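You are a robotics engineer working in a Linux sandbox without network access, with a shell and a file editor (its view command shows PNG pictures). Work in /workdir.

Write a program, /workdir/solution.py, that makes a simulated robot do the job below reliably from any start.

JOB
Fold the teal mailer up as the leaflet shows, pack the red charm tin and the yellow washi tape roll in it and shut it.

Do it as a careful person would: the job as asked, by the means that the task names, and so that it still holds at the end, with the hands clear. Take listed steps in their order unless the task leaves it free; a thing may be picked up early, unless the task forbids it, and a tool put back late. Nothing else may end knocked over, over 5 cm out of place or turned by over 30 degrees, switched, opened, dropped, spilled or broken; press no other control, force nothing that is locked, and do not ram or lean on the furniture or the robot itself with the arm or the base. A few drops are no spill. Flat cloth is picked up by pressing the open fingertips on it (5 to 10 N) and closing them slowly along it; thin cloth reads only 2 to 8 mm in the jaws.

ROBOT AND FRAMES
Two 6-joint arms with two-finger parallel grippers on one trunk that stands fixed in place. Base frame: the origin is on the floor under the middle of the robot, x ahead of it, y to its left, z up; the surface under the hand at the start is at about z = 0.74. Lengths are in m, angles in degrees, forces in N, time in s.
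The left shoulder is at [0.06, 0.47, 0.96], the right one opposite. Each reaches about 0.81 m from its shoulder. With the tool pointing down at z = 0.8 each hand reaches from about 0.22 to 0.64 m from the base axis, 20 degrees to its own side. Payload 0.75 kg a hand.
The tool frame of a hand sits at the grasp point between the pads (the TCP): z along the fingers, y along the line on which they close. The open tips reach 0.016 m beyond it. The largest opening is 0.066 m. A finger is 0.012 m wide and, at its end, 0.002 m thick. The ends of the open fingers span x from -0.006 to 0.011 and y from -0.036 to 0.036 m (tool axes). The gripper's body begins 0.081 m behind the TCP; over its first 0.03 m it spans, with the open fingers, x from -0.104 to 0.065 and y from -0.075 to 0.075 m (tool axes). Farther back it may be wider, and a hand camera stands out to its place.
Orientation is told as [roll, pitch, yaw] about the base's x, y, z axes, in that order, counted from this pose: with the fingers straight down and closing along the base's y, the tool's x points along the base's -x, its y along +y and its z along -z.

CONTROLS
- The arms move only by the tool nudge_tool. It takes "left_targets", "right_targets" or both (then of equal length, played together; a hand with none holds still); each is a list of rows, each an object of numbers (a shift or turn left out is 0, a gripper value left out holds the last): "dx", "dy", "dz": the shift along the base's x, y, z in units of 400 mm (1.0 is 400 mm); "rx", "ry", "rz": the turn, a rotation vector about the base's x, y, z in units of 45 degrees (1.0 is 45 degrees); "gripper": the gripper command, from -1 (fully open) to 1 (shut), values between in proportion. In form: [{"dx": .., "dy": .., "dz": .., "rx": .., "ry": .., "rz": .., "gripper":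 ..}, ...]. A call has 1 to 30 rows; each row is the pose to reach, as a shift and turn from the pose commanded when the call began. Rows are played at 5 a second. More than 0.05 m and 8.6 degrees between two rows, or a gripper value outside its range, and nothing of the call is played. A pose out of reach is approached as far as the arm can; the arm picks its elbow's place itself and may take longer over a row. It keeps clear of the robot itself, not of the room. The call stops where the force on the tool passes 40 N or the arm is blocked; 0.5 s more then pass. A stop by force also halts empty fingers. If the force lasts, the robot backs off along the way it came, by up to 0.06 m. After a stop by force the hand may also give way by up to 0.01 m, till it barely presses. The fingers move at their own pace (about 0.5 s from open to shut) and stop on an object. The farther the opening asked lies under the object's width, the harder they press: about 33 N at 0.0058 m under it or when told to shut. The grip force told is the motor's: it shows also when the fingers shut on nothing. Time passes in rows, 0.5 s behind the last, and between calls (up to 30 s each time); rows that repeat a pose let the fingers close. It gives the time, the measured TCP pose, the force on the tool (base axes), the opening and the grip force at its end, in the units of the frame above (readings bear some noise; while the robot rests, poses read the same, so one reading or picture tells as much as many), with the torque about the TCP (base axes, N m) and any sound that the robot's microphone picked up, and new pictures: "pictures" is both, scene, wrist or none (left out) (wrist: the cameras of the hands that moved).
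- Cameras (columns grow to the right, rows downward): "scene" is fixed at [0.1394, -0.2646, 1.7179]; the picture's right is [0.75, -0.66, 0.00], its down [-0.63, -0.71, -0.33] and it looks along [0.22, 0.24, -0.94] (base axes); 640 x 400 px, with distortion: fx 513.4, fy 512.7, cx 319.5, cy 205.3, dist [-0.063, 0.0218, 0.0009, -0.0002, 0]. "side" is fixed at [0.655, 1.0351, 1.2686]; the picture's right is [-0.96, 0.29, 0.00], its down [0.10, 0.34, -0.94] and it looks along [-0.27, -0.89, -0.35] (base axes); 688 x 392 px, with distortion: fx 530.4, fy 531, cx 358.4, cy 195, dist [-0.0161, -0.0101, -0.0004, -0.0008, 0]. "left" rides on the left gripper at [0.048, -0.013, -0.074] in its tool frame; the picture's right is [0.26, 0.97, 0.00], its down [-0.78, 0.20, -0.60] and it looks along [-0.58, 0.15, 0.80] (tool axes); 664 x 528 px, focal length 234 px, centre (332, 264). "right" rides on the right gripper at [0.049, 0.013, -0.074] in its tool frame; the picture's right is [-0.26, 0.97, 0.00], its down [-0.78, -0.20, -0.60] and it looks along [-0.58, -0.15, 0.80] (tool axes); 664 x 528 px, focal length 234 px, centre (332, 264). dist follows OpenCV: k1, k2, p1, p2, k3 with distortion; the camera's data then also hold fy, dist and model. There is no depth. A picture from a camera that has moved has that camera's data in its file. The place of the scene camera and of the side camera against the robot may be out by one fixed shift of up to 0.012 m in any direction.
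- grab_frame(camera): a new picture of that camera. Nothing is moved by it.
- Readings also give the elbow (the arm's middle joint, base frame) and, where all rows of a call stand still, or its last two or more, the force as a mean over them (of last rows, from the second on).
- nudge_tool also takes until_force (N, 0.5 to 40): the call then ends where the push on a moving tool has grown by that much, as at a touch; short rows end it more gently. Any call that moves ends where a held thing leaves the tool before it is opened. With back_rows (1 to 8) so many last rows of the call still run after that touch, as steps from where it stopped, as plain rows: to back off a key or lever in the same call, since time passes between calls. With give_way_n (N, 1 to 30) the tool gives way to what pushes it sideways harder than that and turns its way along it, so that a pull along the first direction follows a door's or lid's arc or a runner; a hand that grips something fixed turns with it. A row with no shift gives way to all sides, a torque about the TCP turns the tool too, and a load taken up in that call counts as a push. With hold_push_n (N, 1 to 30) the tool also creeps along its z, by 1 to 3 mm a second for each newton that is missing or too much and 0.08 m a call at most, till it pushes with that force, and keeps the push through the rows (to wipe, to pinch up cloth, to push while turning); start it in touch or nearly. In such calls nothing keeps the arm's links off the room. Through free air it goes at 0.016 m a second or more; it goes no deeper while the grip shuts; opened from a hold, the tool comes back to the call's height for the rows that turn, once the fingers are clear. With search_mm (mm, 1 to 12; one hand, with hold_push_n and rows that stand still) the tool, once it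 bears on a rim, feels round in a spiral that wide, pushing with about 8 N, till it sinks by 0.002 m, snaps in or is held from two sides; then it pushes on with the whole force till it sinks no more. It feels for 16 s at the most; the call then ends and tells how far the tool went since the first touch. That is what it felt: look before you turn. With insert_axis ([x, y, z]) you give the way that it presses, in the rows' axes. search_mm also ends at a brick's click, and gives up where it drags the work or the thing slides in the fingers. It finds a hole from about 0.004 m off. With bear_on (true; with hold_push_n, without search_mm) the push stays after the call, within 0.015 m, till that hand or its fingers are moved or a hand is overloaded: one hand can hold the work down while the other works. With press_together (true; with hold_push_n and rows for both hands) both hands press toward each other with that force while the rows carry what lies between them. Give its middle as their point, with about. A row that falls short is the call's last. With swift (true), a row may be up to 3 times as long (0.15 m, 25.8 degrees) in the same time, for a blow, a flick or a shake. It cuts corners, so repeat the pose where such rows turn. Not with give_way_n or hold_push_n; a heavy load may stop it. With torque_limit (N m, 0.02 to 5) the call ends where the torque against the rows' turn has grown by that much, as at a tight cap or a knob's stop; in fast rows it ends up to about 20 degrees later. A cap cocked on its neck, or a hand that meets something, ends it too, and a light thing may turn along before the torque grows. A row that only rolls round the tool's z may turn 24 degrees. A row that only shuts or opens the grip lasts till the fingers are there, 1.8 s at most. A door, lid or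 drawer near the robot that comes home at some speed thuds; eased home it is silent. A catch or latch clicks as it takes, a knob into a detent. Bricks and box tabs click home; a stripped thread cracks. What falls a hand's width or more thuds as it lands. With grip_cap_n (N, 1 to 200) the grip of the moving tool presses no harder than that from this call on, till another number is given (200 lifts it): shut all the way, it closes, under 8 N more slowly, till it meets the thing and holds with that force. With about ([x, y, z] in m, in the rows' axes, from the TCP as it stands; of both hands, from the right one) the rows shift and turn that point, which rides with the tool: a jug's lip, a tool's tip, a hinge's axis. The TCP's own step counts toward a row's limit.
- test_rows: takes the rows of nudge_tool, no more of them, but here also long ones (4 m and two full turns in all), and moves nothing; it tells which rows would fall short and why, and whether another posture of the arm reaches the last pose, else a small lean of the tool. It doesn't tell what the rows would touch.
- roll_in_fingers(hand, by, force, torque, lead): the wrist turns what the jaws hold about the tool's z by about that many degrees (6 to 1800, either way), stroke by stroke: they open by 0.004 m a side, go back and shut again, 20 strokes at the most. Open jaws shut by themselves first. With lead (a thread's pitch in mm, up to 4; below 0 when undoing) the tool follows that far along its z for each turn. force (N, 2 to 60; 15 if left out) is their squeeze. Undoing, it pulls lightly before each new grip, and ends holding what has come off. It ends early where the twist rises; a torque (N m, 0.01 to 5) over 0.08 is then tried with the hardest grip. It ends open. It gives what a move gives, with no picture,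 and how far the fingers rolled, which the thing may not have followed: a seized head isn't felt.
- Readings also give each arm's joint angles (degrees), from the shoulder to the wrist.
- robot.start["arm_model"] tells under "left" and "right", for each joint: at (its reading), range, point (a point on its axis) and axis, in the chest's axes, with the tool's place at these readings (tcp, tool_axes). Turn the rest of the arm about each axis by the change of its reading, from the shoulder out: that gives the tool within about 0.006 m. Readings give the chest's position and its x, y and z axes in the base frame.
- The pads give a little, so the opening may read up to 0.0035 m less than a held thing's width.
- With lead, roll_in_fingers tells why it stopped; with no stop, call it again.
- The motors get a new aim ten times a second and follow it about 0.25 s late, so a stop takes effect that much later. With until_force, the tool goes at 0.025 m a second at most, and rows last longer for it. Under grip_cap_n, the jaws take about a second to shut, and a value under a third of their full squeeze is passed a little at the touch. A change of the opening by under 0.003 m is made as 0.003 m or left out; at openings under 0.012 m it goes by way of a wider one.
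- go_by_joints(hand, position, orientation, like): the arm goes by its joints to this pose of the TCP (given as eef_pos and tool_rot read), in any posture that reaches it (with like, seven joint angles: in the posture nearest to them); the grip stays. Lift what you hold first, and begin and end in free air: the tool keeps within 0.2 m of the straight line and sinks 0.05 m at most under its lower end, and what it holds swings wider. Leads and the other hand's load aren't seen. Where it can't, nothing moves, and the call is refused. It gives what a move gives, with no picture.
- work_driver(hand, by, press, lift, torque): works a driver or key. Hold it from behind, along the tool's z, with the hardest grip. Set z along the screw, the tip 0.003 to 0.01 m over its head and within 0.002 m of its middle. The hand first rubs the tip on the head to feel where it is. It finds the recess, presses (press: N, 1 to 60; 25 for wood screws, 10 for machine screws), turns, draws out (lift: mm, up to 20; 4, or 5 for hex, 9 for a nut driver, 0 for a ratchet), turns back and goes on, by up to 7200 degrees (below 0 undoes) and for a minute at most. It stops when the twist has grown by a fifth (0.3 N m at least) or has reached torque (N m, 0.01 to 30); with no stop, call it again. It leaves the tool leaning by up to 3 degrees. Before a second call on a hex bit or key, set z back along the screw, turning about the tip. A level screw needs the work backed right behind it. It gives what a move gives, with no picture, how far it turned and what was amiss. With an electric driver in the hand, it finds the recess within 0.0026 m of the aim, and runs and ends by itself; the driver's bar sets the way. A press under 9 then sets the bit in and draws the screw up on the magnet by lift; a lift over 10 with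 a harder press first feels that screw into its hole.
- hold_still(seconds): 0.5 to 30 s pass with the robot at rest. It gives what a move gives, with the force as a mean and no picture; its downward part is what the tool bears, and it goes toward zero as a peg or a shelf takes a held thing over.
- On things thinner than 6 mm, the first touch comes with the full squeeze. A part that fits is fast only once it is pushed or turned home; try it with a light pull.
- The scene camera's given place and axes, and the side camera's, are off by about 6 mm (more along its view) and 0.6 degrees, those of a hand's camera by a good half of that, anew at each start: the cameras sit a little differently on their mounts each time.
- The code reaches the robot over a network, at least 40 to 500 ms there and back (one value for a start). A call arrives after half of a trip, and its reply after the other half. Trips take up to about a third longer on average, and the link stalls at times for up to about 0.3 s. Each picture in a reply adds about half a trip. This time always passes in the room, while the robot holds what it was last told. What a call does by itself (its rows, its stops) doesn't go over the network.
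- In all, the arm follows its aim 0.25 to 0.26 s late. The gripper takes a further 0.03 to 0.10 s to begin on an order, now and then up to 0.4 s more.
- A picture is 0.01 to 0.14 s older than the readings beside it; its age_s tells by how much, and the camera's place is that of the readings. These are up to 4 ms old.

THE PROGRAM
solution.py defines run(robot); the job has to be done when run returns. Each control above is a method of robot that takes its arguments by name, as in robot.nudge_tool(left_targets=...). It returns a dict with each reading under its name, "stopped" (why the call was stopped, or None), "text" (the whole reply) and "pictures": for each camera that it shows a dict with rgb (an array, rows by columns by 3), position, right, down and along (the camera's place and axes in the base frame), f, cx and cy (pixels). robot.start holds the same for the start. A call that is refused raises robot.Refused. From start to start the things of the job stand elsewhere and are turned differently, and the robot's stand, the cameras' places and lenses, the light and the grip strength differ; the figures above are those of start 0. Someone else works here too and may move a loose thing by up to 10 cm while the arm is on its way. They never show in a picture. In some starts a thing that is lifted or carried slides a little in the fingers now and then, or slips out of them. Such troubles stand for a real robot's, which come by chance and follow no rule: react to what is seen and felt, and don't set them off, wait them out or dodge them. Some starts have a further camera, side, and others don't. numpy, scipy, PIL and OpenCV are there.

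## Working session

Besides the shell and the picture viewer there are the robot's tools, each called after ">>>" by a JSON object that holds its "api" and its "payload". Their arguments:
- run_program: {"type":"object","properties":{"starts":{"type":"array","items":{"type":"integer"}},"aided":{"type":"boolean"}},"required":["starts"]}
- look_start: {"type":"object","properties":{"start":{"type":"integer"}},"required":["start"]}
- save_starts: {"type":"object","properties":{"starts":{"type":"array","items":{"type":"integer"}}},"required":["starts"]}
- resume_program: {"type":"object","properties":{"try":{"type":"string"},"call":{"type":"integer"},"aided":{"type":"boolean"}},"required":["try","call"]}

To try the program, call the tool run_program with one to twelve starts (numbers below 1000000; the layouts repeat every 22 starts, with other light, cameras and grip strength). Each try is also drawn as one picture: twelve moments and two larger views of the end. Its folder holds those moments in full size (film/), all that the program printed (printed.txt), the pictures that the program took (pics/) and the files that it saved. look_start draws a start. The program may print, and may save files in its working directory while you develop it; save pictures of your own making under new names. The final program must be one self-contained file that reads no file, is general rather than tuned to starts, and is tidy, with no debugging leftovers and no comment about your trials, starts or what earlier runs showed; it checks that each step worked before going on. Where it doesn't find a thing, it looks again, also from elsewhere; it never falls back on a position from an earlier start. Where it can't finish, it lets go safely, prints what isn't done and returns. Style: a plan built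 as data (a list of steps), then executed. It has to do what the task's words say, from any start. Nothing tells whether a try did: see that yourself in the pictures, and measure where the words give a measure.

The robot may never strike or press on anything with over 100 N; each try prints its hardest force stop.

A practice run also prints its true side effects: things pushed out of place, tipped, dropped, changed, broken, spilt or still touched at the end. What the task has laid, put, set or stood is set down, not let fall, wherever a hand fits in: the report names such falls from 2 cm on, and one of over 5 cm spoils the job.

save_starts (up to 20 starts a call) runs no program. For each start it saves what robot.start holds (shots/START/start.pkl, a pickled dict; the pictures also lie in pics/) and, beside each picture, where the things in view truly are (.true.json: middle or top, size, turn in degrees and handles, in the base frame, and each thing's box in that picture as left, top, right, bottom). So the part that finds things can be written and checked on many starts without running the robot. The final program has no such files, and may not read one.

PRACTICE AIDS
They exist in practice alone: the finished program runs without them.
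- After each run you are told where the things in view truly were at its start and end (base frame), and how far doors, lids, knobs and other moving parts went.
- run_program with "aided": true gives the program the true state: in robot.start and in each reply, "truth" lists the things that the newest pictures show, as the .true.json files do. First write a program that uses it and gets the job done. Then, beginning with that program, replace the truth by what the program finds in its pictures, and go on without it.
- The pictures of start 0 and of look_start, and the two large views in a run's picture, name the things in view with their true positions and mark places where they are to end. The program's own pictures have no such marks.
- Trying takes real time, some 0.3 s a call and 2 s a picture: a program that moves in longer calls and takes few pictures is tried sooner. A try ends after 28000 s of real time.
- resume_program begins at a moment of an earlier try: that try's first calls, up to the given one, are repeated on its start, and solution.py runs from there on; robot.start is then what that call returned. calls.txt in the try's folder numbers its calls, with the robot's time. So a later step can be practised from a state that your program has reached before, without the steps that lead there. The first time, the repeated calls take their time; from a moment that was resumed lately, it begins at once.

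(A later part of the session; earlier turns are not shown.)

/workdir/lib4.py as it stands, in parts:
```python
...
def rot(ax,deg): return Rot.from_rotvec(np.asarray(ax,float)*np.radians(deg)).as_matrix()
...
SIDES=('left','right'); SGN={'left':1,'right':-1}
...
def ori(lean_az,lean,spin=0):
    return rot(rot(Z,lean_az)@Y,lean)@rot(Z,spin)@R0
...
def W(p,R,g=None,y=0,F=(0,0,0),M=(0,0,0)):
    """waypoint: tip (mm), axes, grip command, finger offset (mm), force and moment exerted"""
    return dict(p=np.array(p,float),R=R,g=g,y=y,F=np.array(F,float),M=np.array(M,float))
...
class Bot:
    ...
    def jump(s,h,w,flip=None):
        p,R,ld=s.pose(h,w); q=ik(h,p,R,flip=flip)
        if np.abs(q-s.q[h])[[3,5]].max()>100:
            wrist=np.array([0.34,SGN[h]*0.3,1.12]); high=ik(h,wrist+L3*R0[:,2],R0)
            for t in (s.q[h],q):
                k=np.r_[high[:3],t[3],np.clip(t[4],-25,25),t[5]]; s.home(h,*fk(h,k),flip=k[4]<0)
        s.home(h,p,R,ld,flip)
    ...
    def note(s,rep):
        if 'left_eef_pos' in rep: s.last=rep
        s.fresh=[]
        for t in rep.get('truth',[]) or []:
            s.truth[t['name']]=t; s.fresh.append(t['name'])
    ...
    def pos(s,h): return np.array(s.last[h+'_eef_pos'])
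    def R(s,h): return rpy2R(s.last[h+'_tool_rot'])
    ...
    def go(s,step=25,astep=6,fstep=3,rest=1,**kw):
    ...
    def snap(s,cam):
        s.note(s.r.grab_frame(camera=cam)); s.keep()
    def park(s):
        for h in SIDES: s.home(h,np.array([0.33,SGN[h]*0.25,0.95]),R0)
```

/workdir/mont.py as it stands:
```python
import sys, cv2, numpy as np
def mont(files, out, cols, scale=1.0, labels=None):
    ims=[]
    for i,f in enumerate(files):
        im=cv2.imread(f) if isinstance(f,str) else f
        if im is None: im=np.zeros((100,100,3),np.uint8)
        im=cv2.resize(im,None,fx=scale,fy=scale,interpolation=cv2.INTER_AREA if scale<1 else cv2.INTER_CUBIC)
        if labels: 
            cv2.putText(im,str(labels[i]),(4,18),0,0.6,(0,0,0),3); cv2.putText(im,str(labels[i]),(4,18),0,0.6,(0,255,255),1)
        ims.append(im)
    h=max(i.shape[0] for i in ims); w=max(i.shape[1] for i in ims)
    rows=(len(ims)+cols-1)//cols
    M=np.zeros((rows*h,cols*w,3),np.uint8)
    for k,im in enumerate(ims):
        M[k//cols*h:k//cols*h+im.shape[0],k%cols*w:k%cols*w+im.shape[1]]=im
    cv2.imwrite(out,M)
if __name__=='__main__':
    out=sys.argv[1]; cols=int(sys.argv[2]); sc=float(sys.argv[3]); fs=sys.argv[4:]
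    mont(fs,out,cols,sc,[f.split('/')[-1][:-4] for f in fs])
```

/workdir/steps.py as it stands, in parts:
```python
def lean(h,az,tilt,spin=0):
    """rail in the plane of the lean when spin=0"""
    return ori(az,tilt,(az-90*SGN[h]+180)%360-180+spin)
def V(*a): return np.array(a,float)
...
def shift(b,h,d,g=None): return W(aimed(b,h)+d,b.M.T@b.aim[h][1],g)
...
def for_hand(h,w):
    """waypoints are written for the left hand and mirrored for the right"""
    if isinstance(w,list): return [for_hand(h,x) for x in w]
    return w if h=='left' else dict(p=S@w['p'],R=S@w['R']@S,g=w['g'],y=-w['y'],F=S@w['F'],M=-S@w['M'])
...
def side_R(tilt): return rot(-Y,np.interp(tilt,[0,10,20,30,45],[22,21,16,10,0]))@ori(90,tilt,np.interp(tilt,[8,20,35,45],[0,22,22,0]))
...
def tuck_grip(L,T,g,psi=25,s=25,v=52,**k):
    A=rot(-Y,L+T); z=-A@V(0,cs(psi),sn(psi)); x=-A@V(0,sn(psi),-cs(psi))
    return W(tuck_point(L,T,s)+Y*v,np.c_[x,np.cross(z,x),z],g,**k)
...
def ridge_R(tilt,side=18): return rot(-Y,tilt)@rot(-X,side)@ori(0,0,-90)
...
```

>>> {"api": "resume_program", "payload": {"try": "050_start19", "call": 333, "aided": true}}

```text
start 19: the program ran to its end; ended at 683 s after 23 calls; force stops 0; side effects: none; picture: runs/051_start19/film.png
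truly, at the start (base frame, m): teal mailer middle [0.351, 0.036, 0.741], turned -95.0 degrees; red charm tin middle [0.399, -0.3, 0.749], turned -104.0 degrees; teal mailer inside top [0.355, 0.035, 0.743], turned -95.0 degrees; yellow washi tape roll middle [0.412, 0.369, 0.748], turned -105.0 degrees; teal mailer left wall top middle [0.363, 0.186, 0.741], turned to 0.0 degrees (shut 90.0, open 0.0); teal mailer left inner wall middle [0.366, 0.218, 0.741], turned to 0.0 degrees (shut 90.0, open 0.0); teal mailer left outer wall middle [0.361, 0.153, 0.741], turned to -0.0 degrees (shut 90.0, open 0.0); teal mailer left back ear middle [0.444, 0.138, 0.741], turned to 0.0 degrees (shut 90.0, open 0.0); teal mailer left front ear middle [0.275, 0.152, 0.741], turned to -0.0 degrees (shut 90.0, open 0.0); teal mailer left lid wing middle [0.53, 0.12, 0.741], turned to 0.0 degrees (shut 90.0, open 0.0); teal mailer back wall middle [0.437, 0.029, 0.741], turned to -0.0 degrees (shut 90.0, open 0.0); teal mailer front wall middle [0.265, 0.043, 0.741], turned to 0.0 degrees (shut 90.0, open 0.0); teal mailer right wall top middle [0.338, -0.115, 0.741], turned to 0.0 degrees (shut 90.0, open 0.0); teal mailer right inner wall middle [0.336, -0.147, 0.741], turned to 0.0 degrees (shut 90.0, open 0.0); teal mailer right outer wall middle [0.341, -0.082, 0.741], turned to -0.0 degrees (shut 90.0, open 0.0); teal mailer right front ear middle [0.257, -0.067, 0.741], turned to -0.0 degrees (shut 90.0, open 0.0)
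truly, at the end (base frame, m): teal mailer middle [0.397, -0.002, 0.741], turned -83.0 degrees; red charm tin middle [0.401, -0.02, 0.752], turned 7.0 degrees; teal mailer inside top [0.401, -0.001, 0.743], turned -83.0 degrees; yellow washi tape roll middle [0.392, 0.046, 0.751], turned 167.0 degrees; teal mailer right lid wing middle [0.403, -0.079, 0.814], turned to 88.0 degrees (shut 90.0, open 0.0); teal mailer right wall top middle [0.407, -0.086, 0.8], turned to 91.5 degrees (shut 90.0, open 0.0); teal mailer right front ear middle [0.376, -0.09, 0.769], turned to 89.5 degrees (shut 90.0, open 0.0); teal mailer left lid wing middle [0.385, 0.073, 0.814], turned to 92.7 degrees (shut 90.0, open 0.0); teal mailer left wall top middle [0.387, 0.083, 0.8], turned to 92.6 degrees (shut 90.0, open 0.0); teal mailer right outer wall middle [0.407, -0.09, 0.771], turned to 89.5 degrees (shut 90.0, open 0.0); teal mailer tuck flap middle [0.337, -0.009, 0.857], turned to 47.3 degrees (shut 90.0, open 0.0); teal mailer right inner wall middle [0.407, -0.082, 0.771], turned to 87.8 degrees (shut 90.0, open 0.0); teal mailer right back ear middle [0.438, -0.082, 0.769], turned to 89.5 degrees (shut 90.0, open 0.0); teal mailer left outer wall middle [0.386, 0.086, 0.771], turned to 89.6 degrees (shut 90.0, open 0.0); teal mailer left inner wall middle [0.387, 0.079, 0.771], turned to 86.7 degrees (shut 90.0, open 0.0); teal mailer lid middle [0.407, 0.0, 0.832], turned to 54.3 degrees (shut 90.0, open 0.0)
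truly, parts that move: teal mailer left wall top turns from 90 (shut) to 0 (open) degrees: 0 at the start, 0 to 92.6 on the way, 92.6 at the end; teal mailer left inner wall turns from 90 (shut) to 0 (open) degrees: 0 at the start, 0 to 86.7 on the way, 86.7 at the end; teal mailer left outer wall turns from 90 (shut) to 0 (open) degrees: -0 at the start, -0 to 89.6 on the way, 89.6 at the end; teal mailer left back ear turns from 90 (shut) to 0 (open) degrees: 0 at the start, 0 to 0 on the way, 0 at the end; teal mailer left front ear turns from 90 (shut) to 0 (open) degrees: -0 at the start, -0 to 89.5 on the way, 89.5 at the end; teal mailer left lid wing turns from 90 (shut) to 0 (open) degrees: 0 at the start, 0 to 159.1 on the way, 92.7 at the end; teal mailer back wall turns from 90 (shut) to 0 (open) degrees: -0 at the start, -0 to 91.3 on the way, 91.3 at the end; teal mailer front wall turns from 90 (shut) to 0 (open) degrees: 0 at the start, 0 to 91.3 on the way, 91.3 at the end
338 L52|r:e(-1,1,0) F(1,1,-3)5|0,0,1 y0|B=91 F=90 wL=93 tL=93 Lid=54 eRB=90 eRF=90 iR=88 wR=88 oR=90 tR=92 T=74
340 L53 T85 58|r:e(-2,1,-2) F(3,3,-6)14|0,0,1 y0|Lid=56 T=79
341 L54 T100 52|r:e(-3,1,-2) F(2,1,-3)10|6,2,1 y1|Lid=60
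342 L54 T116 44|r:e(-3,1,-2) F(2,1,-6)12|14,3,1 y3|Lid=63 T=76
343 L62 T116 44|r:e(-3,0,-3) F(2,1,-3)10|14,3,1 y3|Lid=69 T=74
344 L70 T112 47|r:e(-1,0,-2) F(0,0,-2)11|15,3,1 y4|Lid=75 T=71
347 top72|r:e(-1,-1,-3) F(-2,-2,1)9|14,2,1 y3|T=59
348 top76|r:e(1,-2,-3) F(-2,-1,-4)8|13,0,1 y3|Lid=79
349 top86|r:e(2,-2,0) F(-1,0,-4)11|13,0,1 y3|Lid=85 T=55
350 top93|r:e(3,-2,5) F(2,3,-10)21|13,0,1 y3|Lid=87 T=41
354 end||11,-4,1 y3|iL=87 oL=90 Lid=54 T=47
356 later||11,-4,1 y3|
```

```bash
cd /workdir; ls runs/051_start19/pics | grep png | tail -9; P=runs/051_start19/pics; python3 mont.py v/m.png 2 0.95 $(ls $P/*right.png | tail -3) $(ls $P/*side.png | tail -1)
```

```text
398_scene.png
401_right.png
403_right.png
409_right.png
410_side.png
419_scene.png
421_scene.png
```

View /workdir/v/m.png

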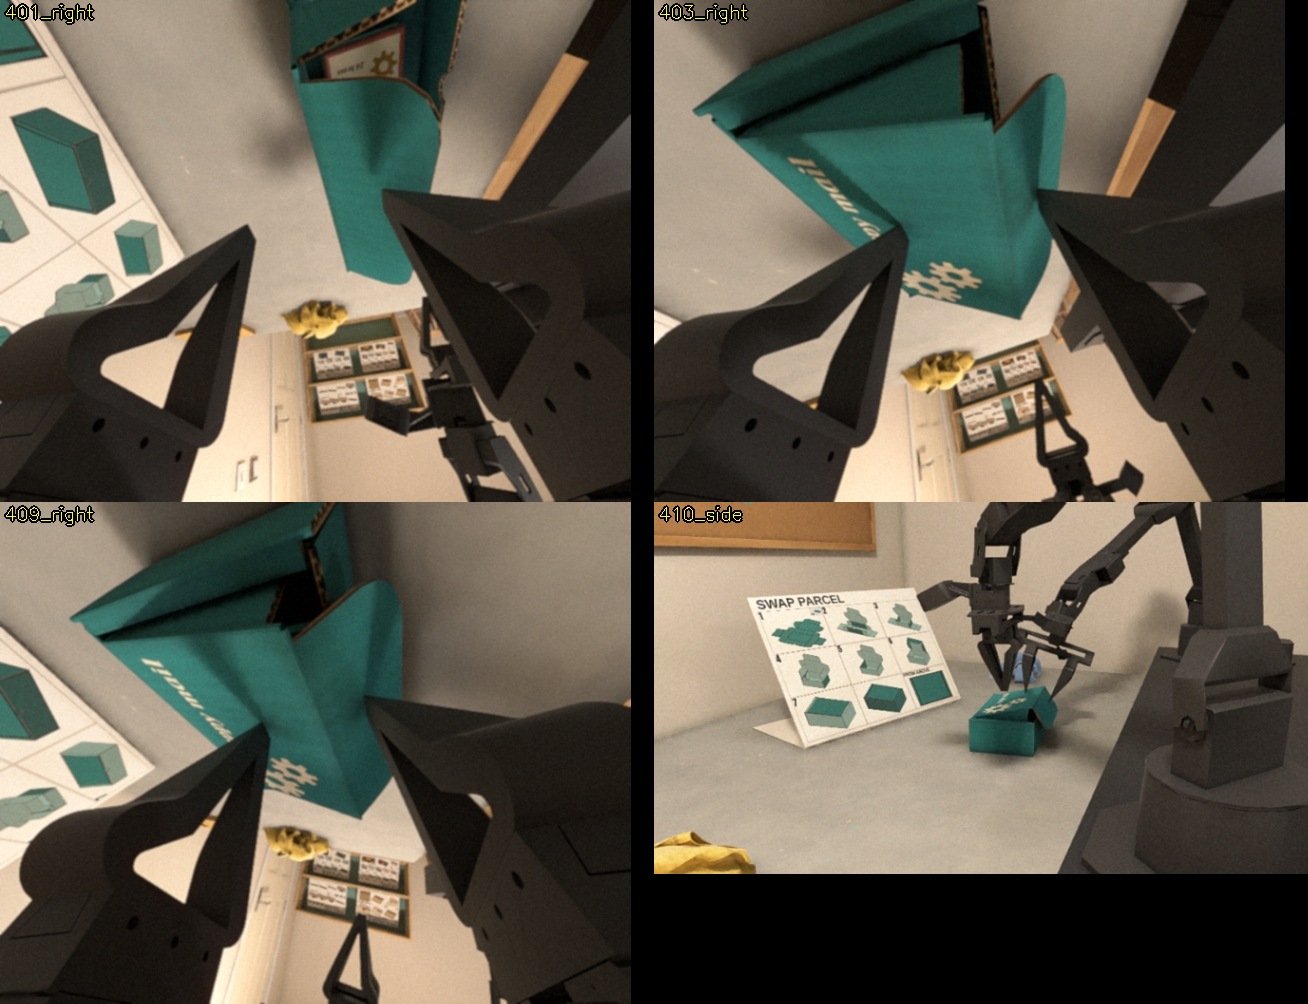

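```bash
cd /workdir
ls runs/051_start19/pics | tail -8; cat runs/051_start19/pics/403_right.json | head -c 900; echo
cat > e37.py <<'E'
def run(robot):
    b=Bot(robot); b.park(); b.snap('scene'); b.o=V(0.365,0,0.74); b.M=np.eye(3); out=[]
    def shot(h):
        rep=robot.grab_frame(camera=h); b.note(rep)
        out.append(dict(h=h,pic=rep['pictures'][h],pos=b.pos(h),R=b.R(h),q=np.array(b.last[h+'_joint angles']),w=b.last[h+'_width'],truth=dict(b.truth),dir=b.dir[h].copy()))
    rep=robot.grab_frame(camera='scene'); out.append(dict(h='scene',pic=rep['pictures']['scene']))
    L=lambda *a: lean('left',*a)
    P=[W((-10,190,60),ori(90,12),-1),W((-15,150,60),ori(90,42)),W((-15,90,100),ori(90,45)),W((-10,85,60),side_R(0)),W((-15,70,80),side_R(33)),
       W((60,130,60),L(102,52)),W((25,55,60),L(116,47,3)),W((-60,130,60),L(96,41)),W((-30,55,60),L(88,41,32)),W((70,110,90),L(54,64,26)),W((45,55,90),L(116,64,34)),
       W((40,30,190),ridge_R(0)),W((-30,30,100),ridge_R(15)),W((-70,-30,60),rot(X,-18)@ori(180,12,-90)),W((-10,15,60),L(100,24,180)),W((0,20,80),ori(180,12,180)),W((0,120,100),ori(180,12,180)),
       tuck_grip(0,0,-1,22,27),tuck_grip(0,100,-1,22,27),W((0,100,150),ori(0,0)),W((-40,0,100),ori(90,15))]
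    for h in SIDES:
        for i,w in enumerate(P):
            try: b.jump(h,for_hand(h,w),False)
            except robot.Refused as e: print(i,'refused'); continue
            shot(h)
            if i in (0,3,7):
                b.go(**{h:[shift(b,h,V(25,0,0)),shift(b,h,V(0,0,0))]}); shot(h)
                b.go(**{h:[shift(b,h,V(-25,0,20)),shift(b,h,V(0,0,0))]}); shot(h)
        b.jump(h,W((-30,SGN[h]*280,200),ori(0,0)),False)
    pickle.dump(out,open('cal.pkl','wb'))
E
cat lib4.py steps.py e37.py > solution.py; rm -f resume.pkl
```

```text
409_right.json
409_right.png
410_side.json
410_side.png
419_scene.json
419_scene.png
421_scene.json
421_scene.png
{"position": [0.3707, -0.1025, 0.916], "right": [-0.9436, 0.1745, 0.2811], "down": [0.3292, 0.5786, 0.7462], "along": [-0.0324, 0.7967, -0.6034], "f": 234.4, "cx": 332.0, "cy": 264.0, "age_s": 0.041}
```

>>> {"api": "run_program", "payload": {"starts": [19,41,63], "aided": true}}

```text
start 19: the program ran to its end; ended at 150 s after 138 calls; force stops 0; side effects: none; picture: runs/052_start19/film.png
truly, at the start (base frame, m): teal mailer middle [0.351, 0.036, 0.741], turned -95.0 degrees; red charm tin middle [0.399, -0.3, 0.749], turned -104.0 degrees; teal mailer inside top [0.355, 0.035, 0.743], turned -95.0 degrees; yellow washi tape roll middle [0.412, 0.369, 0.748], turned -105.0 degrees; teal mailer left wall top middle [0.363, 0.186, 0.741], turned to 0.0 degrees (shut 90.0, open 0.0); teal mailer left inner wall middle [0.366, 0.218, 0.741], turned to 0.0 degrees (shut 90.0, open 0.0); teal mailer left outer wall middle [0.361, 0.153, 0.741], turned to -0.0 degrees (shut 90.0, open 0.0); teal mailer left back ear middle [0.444, 0.138, 0.741], turned to 0.0 degrees (shut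 90.0, open 0.0); teal mailer left front ear middle [0.275, 0.152, 0.741], turned to -0.0 degrees (shut 90.0, open 0.0); teal mailer left lid wing middle [0.53, 0.12, 0.741], turned to 0.0 degrees (shut 90.0, open 0.0); teal mailer back wall middle [0.437, 0.029, 0.741], turned to -0.0 degrees (shut 90.0, open 0.0); teal mailer front wall middle [0.265, 0.043, 0.741], turned to 0.0 degrees (shut 90.0, open 0.0); teal mailer right wall top middle [0.338, -0.115, 0.741], turned to 0.0 degrees (shut 90.0, open 0.0); teal mailer right inner wall middle [0.336, -0.147, 0.741], turned to 0.0 degrees (shut 90.0, open 0.0); teal mailer right outer wall middle [0.341, -0.082, 0.741], turned to -0.0 degrees (shut 90.0, open 0.0); teal mailer right front ear middle [0.257, -0.067, 0.741], turned to -0.0 degrees (shut 90.0, open 0.0)
truly, at the end (base frame, m): teal mailer middle [0.351, 0.036, 0.741], turned -95.0 degrees; red charm tin middle [0.399, -0.3, 0.749], turned -104.0 degrees; teal mailer inside top [0.355, 0.035, 0.743], turned -95.0 degrees; yellow washi tape roll middle [0.412, 0.369, 0.748], turned -105.0 degrees; teal mailer left inner wall middle [0.366, 0.218, 0.741], turned to 0.0 degrees (shut 90.0, open 0.0); teal mailer left wall top middle [0.363, 0.186, 0.741], turned to 0.0 degrees (shut 90.0, open 0.0); teal mailer right inner wall middle [0.336, -0.147, 0.741], turned to 0.0 degrees (shut 90.0, open 0.0); teal mailer left outer wall middle [0.361, 0.153, 0.741], turned to -0.0 degrees (shut 90.0, open 0.0); teal mailer left front ear middle [0.275, 0.152, 0.741], turned to -0.0 degrees (shut 90.0, open 0.0); teal mailer right wall top middle [0.338, -0.115, 0.741], turned to 0.0 degrees (shut 90.0, open 0.0); teal mailer left back ear middle [0.444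, 0.138, 0.741], turned to 0.0 degrees (shut 90.0, open 0.0); teal mailer right outer wall middle [0.341, -0.082, 0.741], turned to -0.0 degrees (shut 90.0, open 0.0); teal mailer right back ear middle [0.426, -0.081, 0.741], turned to 0.0 degrees (shut 90.0, open 0.0); teal mailer right front ear middle [0.257, -0.067, 0.741], turned to -0.0 degrees (shut 90.0, open 0.0); teal mailer front wall middle [0.265, 0.043, 0.741], turned to 0.0 degrees (shut 90.0, open 0.0); teal mailer left lid wing middle [0.53, 0.12, 0.741], turned to 0.0 degrees (shut 90.0, open 0.0)
truly, parts that move: teal mailer left wall top turns from 90 (shut) to 0 (open) degrees: 0 at the start, 0 to 0 on the way, 0 at the end; teal mailer left inner wall turns from 90 (shut) to 0 (open) degrees: 0 at the start, 0 to 0 on the way, 0 at the end; teal mailer left outer wall turns from 90 (shut) to 0 (open) degrees: -0 at the start, -0 to -0 on the way, -0 at the end; teal mailer left back ear turns from 90 (shut) to 0 (open) degrees: 0 at the start, 0 to 0 on the way, 0 at the end; teal mailer left front ear turns from 90 (shut) to 0 (open) degrees: -0 at the start, -0 to -0 on the way, -0 at the end; teal mailer left lid wing turns from 90 (shut) to 0 (open) degrees: 0 at the start, 0 to 0 on the way, 0 at the end; teal mailer back wall turns from 90 (shut) to 0 (open) degrees: -0 at the start, -0 to -0 on the way, -0 at the end; teal mailer front wall turns from 90 (shut) to 0 (open) degrees: 0 at the start, 0 to 0 on the way, 0 at the end

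start 41: the program ran to its end; ended at 208 s after 138 calls; force stops 0; side effects: none; picture: runs/052_start41/film.png
truly, at the start (base frame, m): teal mailer middle [0.351, 0.036, 0.741], turned -95.0 degrees; red charm tin middle [0.399, -0.3, 0.749], turned -104.0 degrees; teal mailer inside top [0.355, 0.035, 0.743], turned -95.0 degrees; yellow washi tape roll middle [0.412, 0.369, 0.748], turned -105.0 degrees; teal mailer left inner wall middle [0.366, 0.218, 0.741], turned to 0.0 degrees (shut 90.0, open 0.0); teal mailer left wall top middle [0.363, 0.186, 0.741], turned to 0.0 degrees (shut 90.0, open 0.0); teal mailer left back ear middle [0.444, 0.138, 0.741], turned to 0.0 degrees (shut 90.0, open 0.0); teal mailer left outer wall middle [0.361, 0.153, 0.741], turned to -0.0 degrees (shut 90.0, open 0.0); teal mailer right outer wall middle [0.341, -0.082, 0.741], turned to -0.0 degrees (shut 90.0, open 0.0); teal mailer right wall top middle [0.338, -0.115, 0.741], turned to 0.0 degrees (shut 90.0, open 0.0); teal mailer right inner wall middle [0.336, -0.147, 0.741], turned to 0.0 degrees (shut 90.0, open 0.0); teal mailer left lid wing middle [0.53, 0.12, 0.741], turned to 0.0 degrees (shut 90.0, open 0.0); teal mailer right back ear middle [0.426, -0.081, 0.741], turned to 0.0 degrees (shut 90.0, open 0.0); teal mailer right front ear middle [0.257, -0.067, 0.741], turned to -0.0 degrees (shut 90.0, open 0.0); teal mailer left front ear middle [0.275, 0.152, 0.741], turned to -0.0 degrees (shut 90.0, open 0.0); teal mailer back wall middle [0.437, 0.029, 0.741], turned to -0.0 degrees (shut 90.0, open 0.0)
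truly, at the end (base frame, m): teal mailer middle [0.351, 0.036, 0.741], turned -95.0 degrees; red charm tin middle [0.399, -0.3, 0.749], turned -104.0 degrees; teal mailer inside top [0.355, 0.035, 0.743], turned -95.0 degrees; yellow washi tape roll middle [0.412, 0.369, 0.748], turned -105.0 degrees; teal mailer left inner wall middle [0.366, 0.218, 0.741], turned to 0.0 degrees (shut 90.0, open 0.0); teal mailer left wall top middle [0.363, 0.186, 0.741], turned to 0.0 degrees (shut 90.0, open 0.0); teal mailer right inner wall middle [0.336, -0.147, 0.741], turned to 0.0 degrees (shut 90.0, open 0.0); teal mailer left outer wall middle [0.361, 0.153, 0.741], turned to -0.0 degrees (shut 90.0, open 0.0); teal mailer left front ear middle [0.275, 0.152, 0.741], turned to -0.0 degrees (shut 90.0, open 0.0); teal mailer right wall top middle [0.338, -0.115, 0.741], turned to 0.0 degrees (shut 90.0, open 0.0); teal mailer left back ear middle [0.444, 0.138, 0.741], turned to 0.0 degrees (shut 90.0, open 0.0); teal mailer right outer wall middle [0.341, -0.082, 0.741], turned to -0.0 degrees (shut 90.0, open 0.0); teal mailer right back ear middle [0.426, -0.081, 0.741], turned to 0.0 degrees (shut 90.0, open 0.0); teal mailer right front ear middle [0.257, -0.067, 0.741], turned to -0.0 degrees (shut 90.0, open 0.0); teal mailer front wall middle [0.265, 0.043, 0.741], turned to 0.0 degrees (shut 90.0, open 0.0); teal mailer left lid wing middle [0.53, 0.12, 0.741], turned to 0.0 degrees (shut 90.0, open 0.0)
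truly, parts that move: teal mailer left inner wall turns from 90 (shut) to 0 (open) degrees: 0 at the start, 0 to 0 on the way, 0 at the end; teal mailer left wall top turns from 90 (shut) to 0 (open) degrees: 0 at the start, 0 to 0 on the way, 0 at the end; teal mailer left back ear turns from 90 (shut) to 0 (open) degrees: 0 at the start, 0 to 0 on the way, 0 at the end; teal mailer left outer wall turns from 90 (shut) to 0 (open) degrees: -0 at the start, -0 to -0 on the way, -0 at the end; teal mailer right outer wall turns from 90 (shut) to 0 (open) degrees: -0 at the start, -0 to -0 on the way, -0 at the end; teal mailer right wall top turns from 90 (shut) to 0 (open) degrees: 0 at the start, 0 to 0 on the way, 0 at the end; teal mailer right inner wall turns from 90 (shut) to 0 (open) degrees: 0 at the start, 0 to 0 on the way, 0 at the end; teal mailer left lid wing turns from 90 (shut) to 0 (open) degrees: 0 at the start, 0 to 0 on the way, 0 at the end

start 63: the program ran to its end; ended at 148 s after 138 calls; force stops 0; side effects: none; picture: runs/052_start63/film.png
truly, at the start (base frame, m): teal mailer middle [0.351, 0.036, 0.741], turned -95.0 degrees; red charm tin middle [0.399, -0.3, 0.749], turned -104.0 degrees; teal mailer inside top [0.355, 0.035, 0.743], turned -95.0 degrees; yellow washi tape roll middle [0.412, 0.369, 0.748], turned -105.0 degrees; teal mailer left wall top middle [0.363, 0.186, 0.741], turned to 0.0 degrees (shut 90.0, open 0.0); teal mailer left outer wall middle [0.361, 0.153, 0.741], turned to -0.0 degrees (shut 90.0, open 0.0); teal mailer left inner wall middle [0.366, 0.218, 0.741], turned to 0.0 degrees (shut 90.0, open 0.0); teal mailer left back ear middle [0.444, 0.138, 0.741], turned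 to 0.0 degrees (shut 90.0, open 0.0); teal mailer left front ear middle [0.276, 0.152, 0.741], turned to -0.0 degrees (shut 90.0, open 0.0); teal mailer back wall middle [0.437, 0.028, 0.741], turned to -0.0 degrees (shut 90.0, open 0.0); teal mailer left lid wing middle [0.53, 0.12, 0.741], turned to 0.0 degrees (shut 90.0, open 0.0); teal mailer front wall middle [0.265, 0.043, 0.741], turned to 0.0 degrees (shut 90.0, open 0.0); teal mailer right front ear middle [0.257, -0.067, 0.741], turned to -0.0 degrees (shut 90.0, open 0.0); teal mailer lid middle [0.521, 0.022, 0.741], turned to -0.0 degrees (shut 90.0, open 0.0); teal mailer right outer wall middle [0.341, -0.082, 0.741], turned to -0.0 degrees (shut 90.0, open 0.0); teal mailer right wall top middle [0.338, -0.115, 0.741], turned to 0.0 degrees (shut 90.0, open 0.0)
truly, at the end (base frame, m): teal mailer middle [0.351, 0.036, 0.741], turned -95.0 degrees; red charm tin middle [0.399, -0.3, 0.749], turned -104.0 degrees; teal mailer inside top [0.355, 0.035, 0.743], turned -95.0 degrees; yellow washi tape roll middle [0.412, 0.369, 0.748], turned -105.0 degrees; teal mailer left inner wall middle [0.366, 0.218, 0.741], turned to 0.0 degrees (shut 90.0, open 0.0); teal mailer left wall top middle [0.363, 0.186, 0.741], turned to 0.0 degrees (shut 90.0, open 0.0); teal mailer right inner wall middle [0.336, -0.147, 0.741], turned to 0.0 degrees (shut 90.0, open 0.0); teal mailer left outer wall middle [0.361, 0.153, 0.741], turned to -0.0 degrees (shut 90.0, open 0.0); teal mailer left front ear middle [0.276, 0.152, 0.741], turned to -0.0 degrees (shut 90.0, open 0.0); teal mailer right wall top middle [0.338, -0.115, 0.741], turned to 0.0 degrees (shut 90.0, open 0.0); teal mailer left back ear middle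 [0.444, 0.138, 0.741], turned to 0.0 degrees (shut 90.0, open 0.0); teal mailer right outer wall middle [0.341, -0.082, 0.741], turned to -0.0 degrees (shut 90.0, open 0.0); teal mailer right back ear middle [0.426, -0.081, 0.741], turned to 0.0 degrees (shut 90.0, open 0.0); teal mailer right front ear middle [0.257, -0.067, 0.741], turned to -0.0 degrees (shut 90.0, open 0.0); teal mailer front wall middle [0.265, 0.043, 0.741], turned to 0.0 degrees (shut 90.0, open 0.0); teal mailer left lid wing middle [0.53, 0.12, 0.741], turned to 0.0 degrees (shut 90.0, open 0.0)
truly, parts that move: teal mailer left wall top turns from 90 (shut) to 0 (open) degrees: 0 at the start, 0 to 0 on the way, 0 at the end; teal mailer left outer wall turns from 90 (shut) to 0 (open) degrees: -0 at the start, -0 to -0 on the way, -0 at the end; teal mailer left inner wall turns from 90 (shut) to 0 (open) degrees: 0 at the start, 0 to 0 on the way, 0 at the end; teal mailer left back ear turns from 90 (shut) to 0 (open) degrees: 0 at the start, 0 to 0 on the way, 0 at the end; teal mailer left front ear turns from 90 (shut) to 0 (open) degrees: -0 at the start, -0 to -0 on the way, -0 at the end; teal mailer back wall turns from 90 (shut) to 0 (open) degrees: -0 at the start, -0 to -0 on the way, -0 at the end; teal mailer left lid wing turns from 90 (shut) to 0 (open) degrees: 0 at the start, 0 to 0 on the way, 0 at the end; teal mailer front wall turns from 90 (shut) to 0 (open) degrees: 0 at the start, 0 to 0 on the way, 0 at the end
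```

```bash
cd /workdir; cat runs/052_start19/printed.txt; P=runs/052_start19/pics; python3 mont.py v/m.png 6 0.36 $(ls $P/*left.png | head -30)
```

```text
(no output)
```

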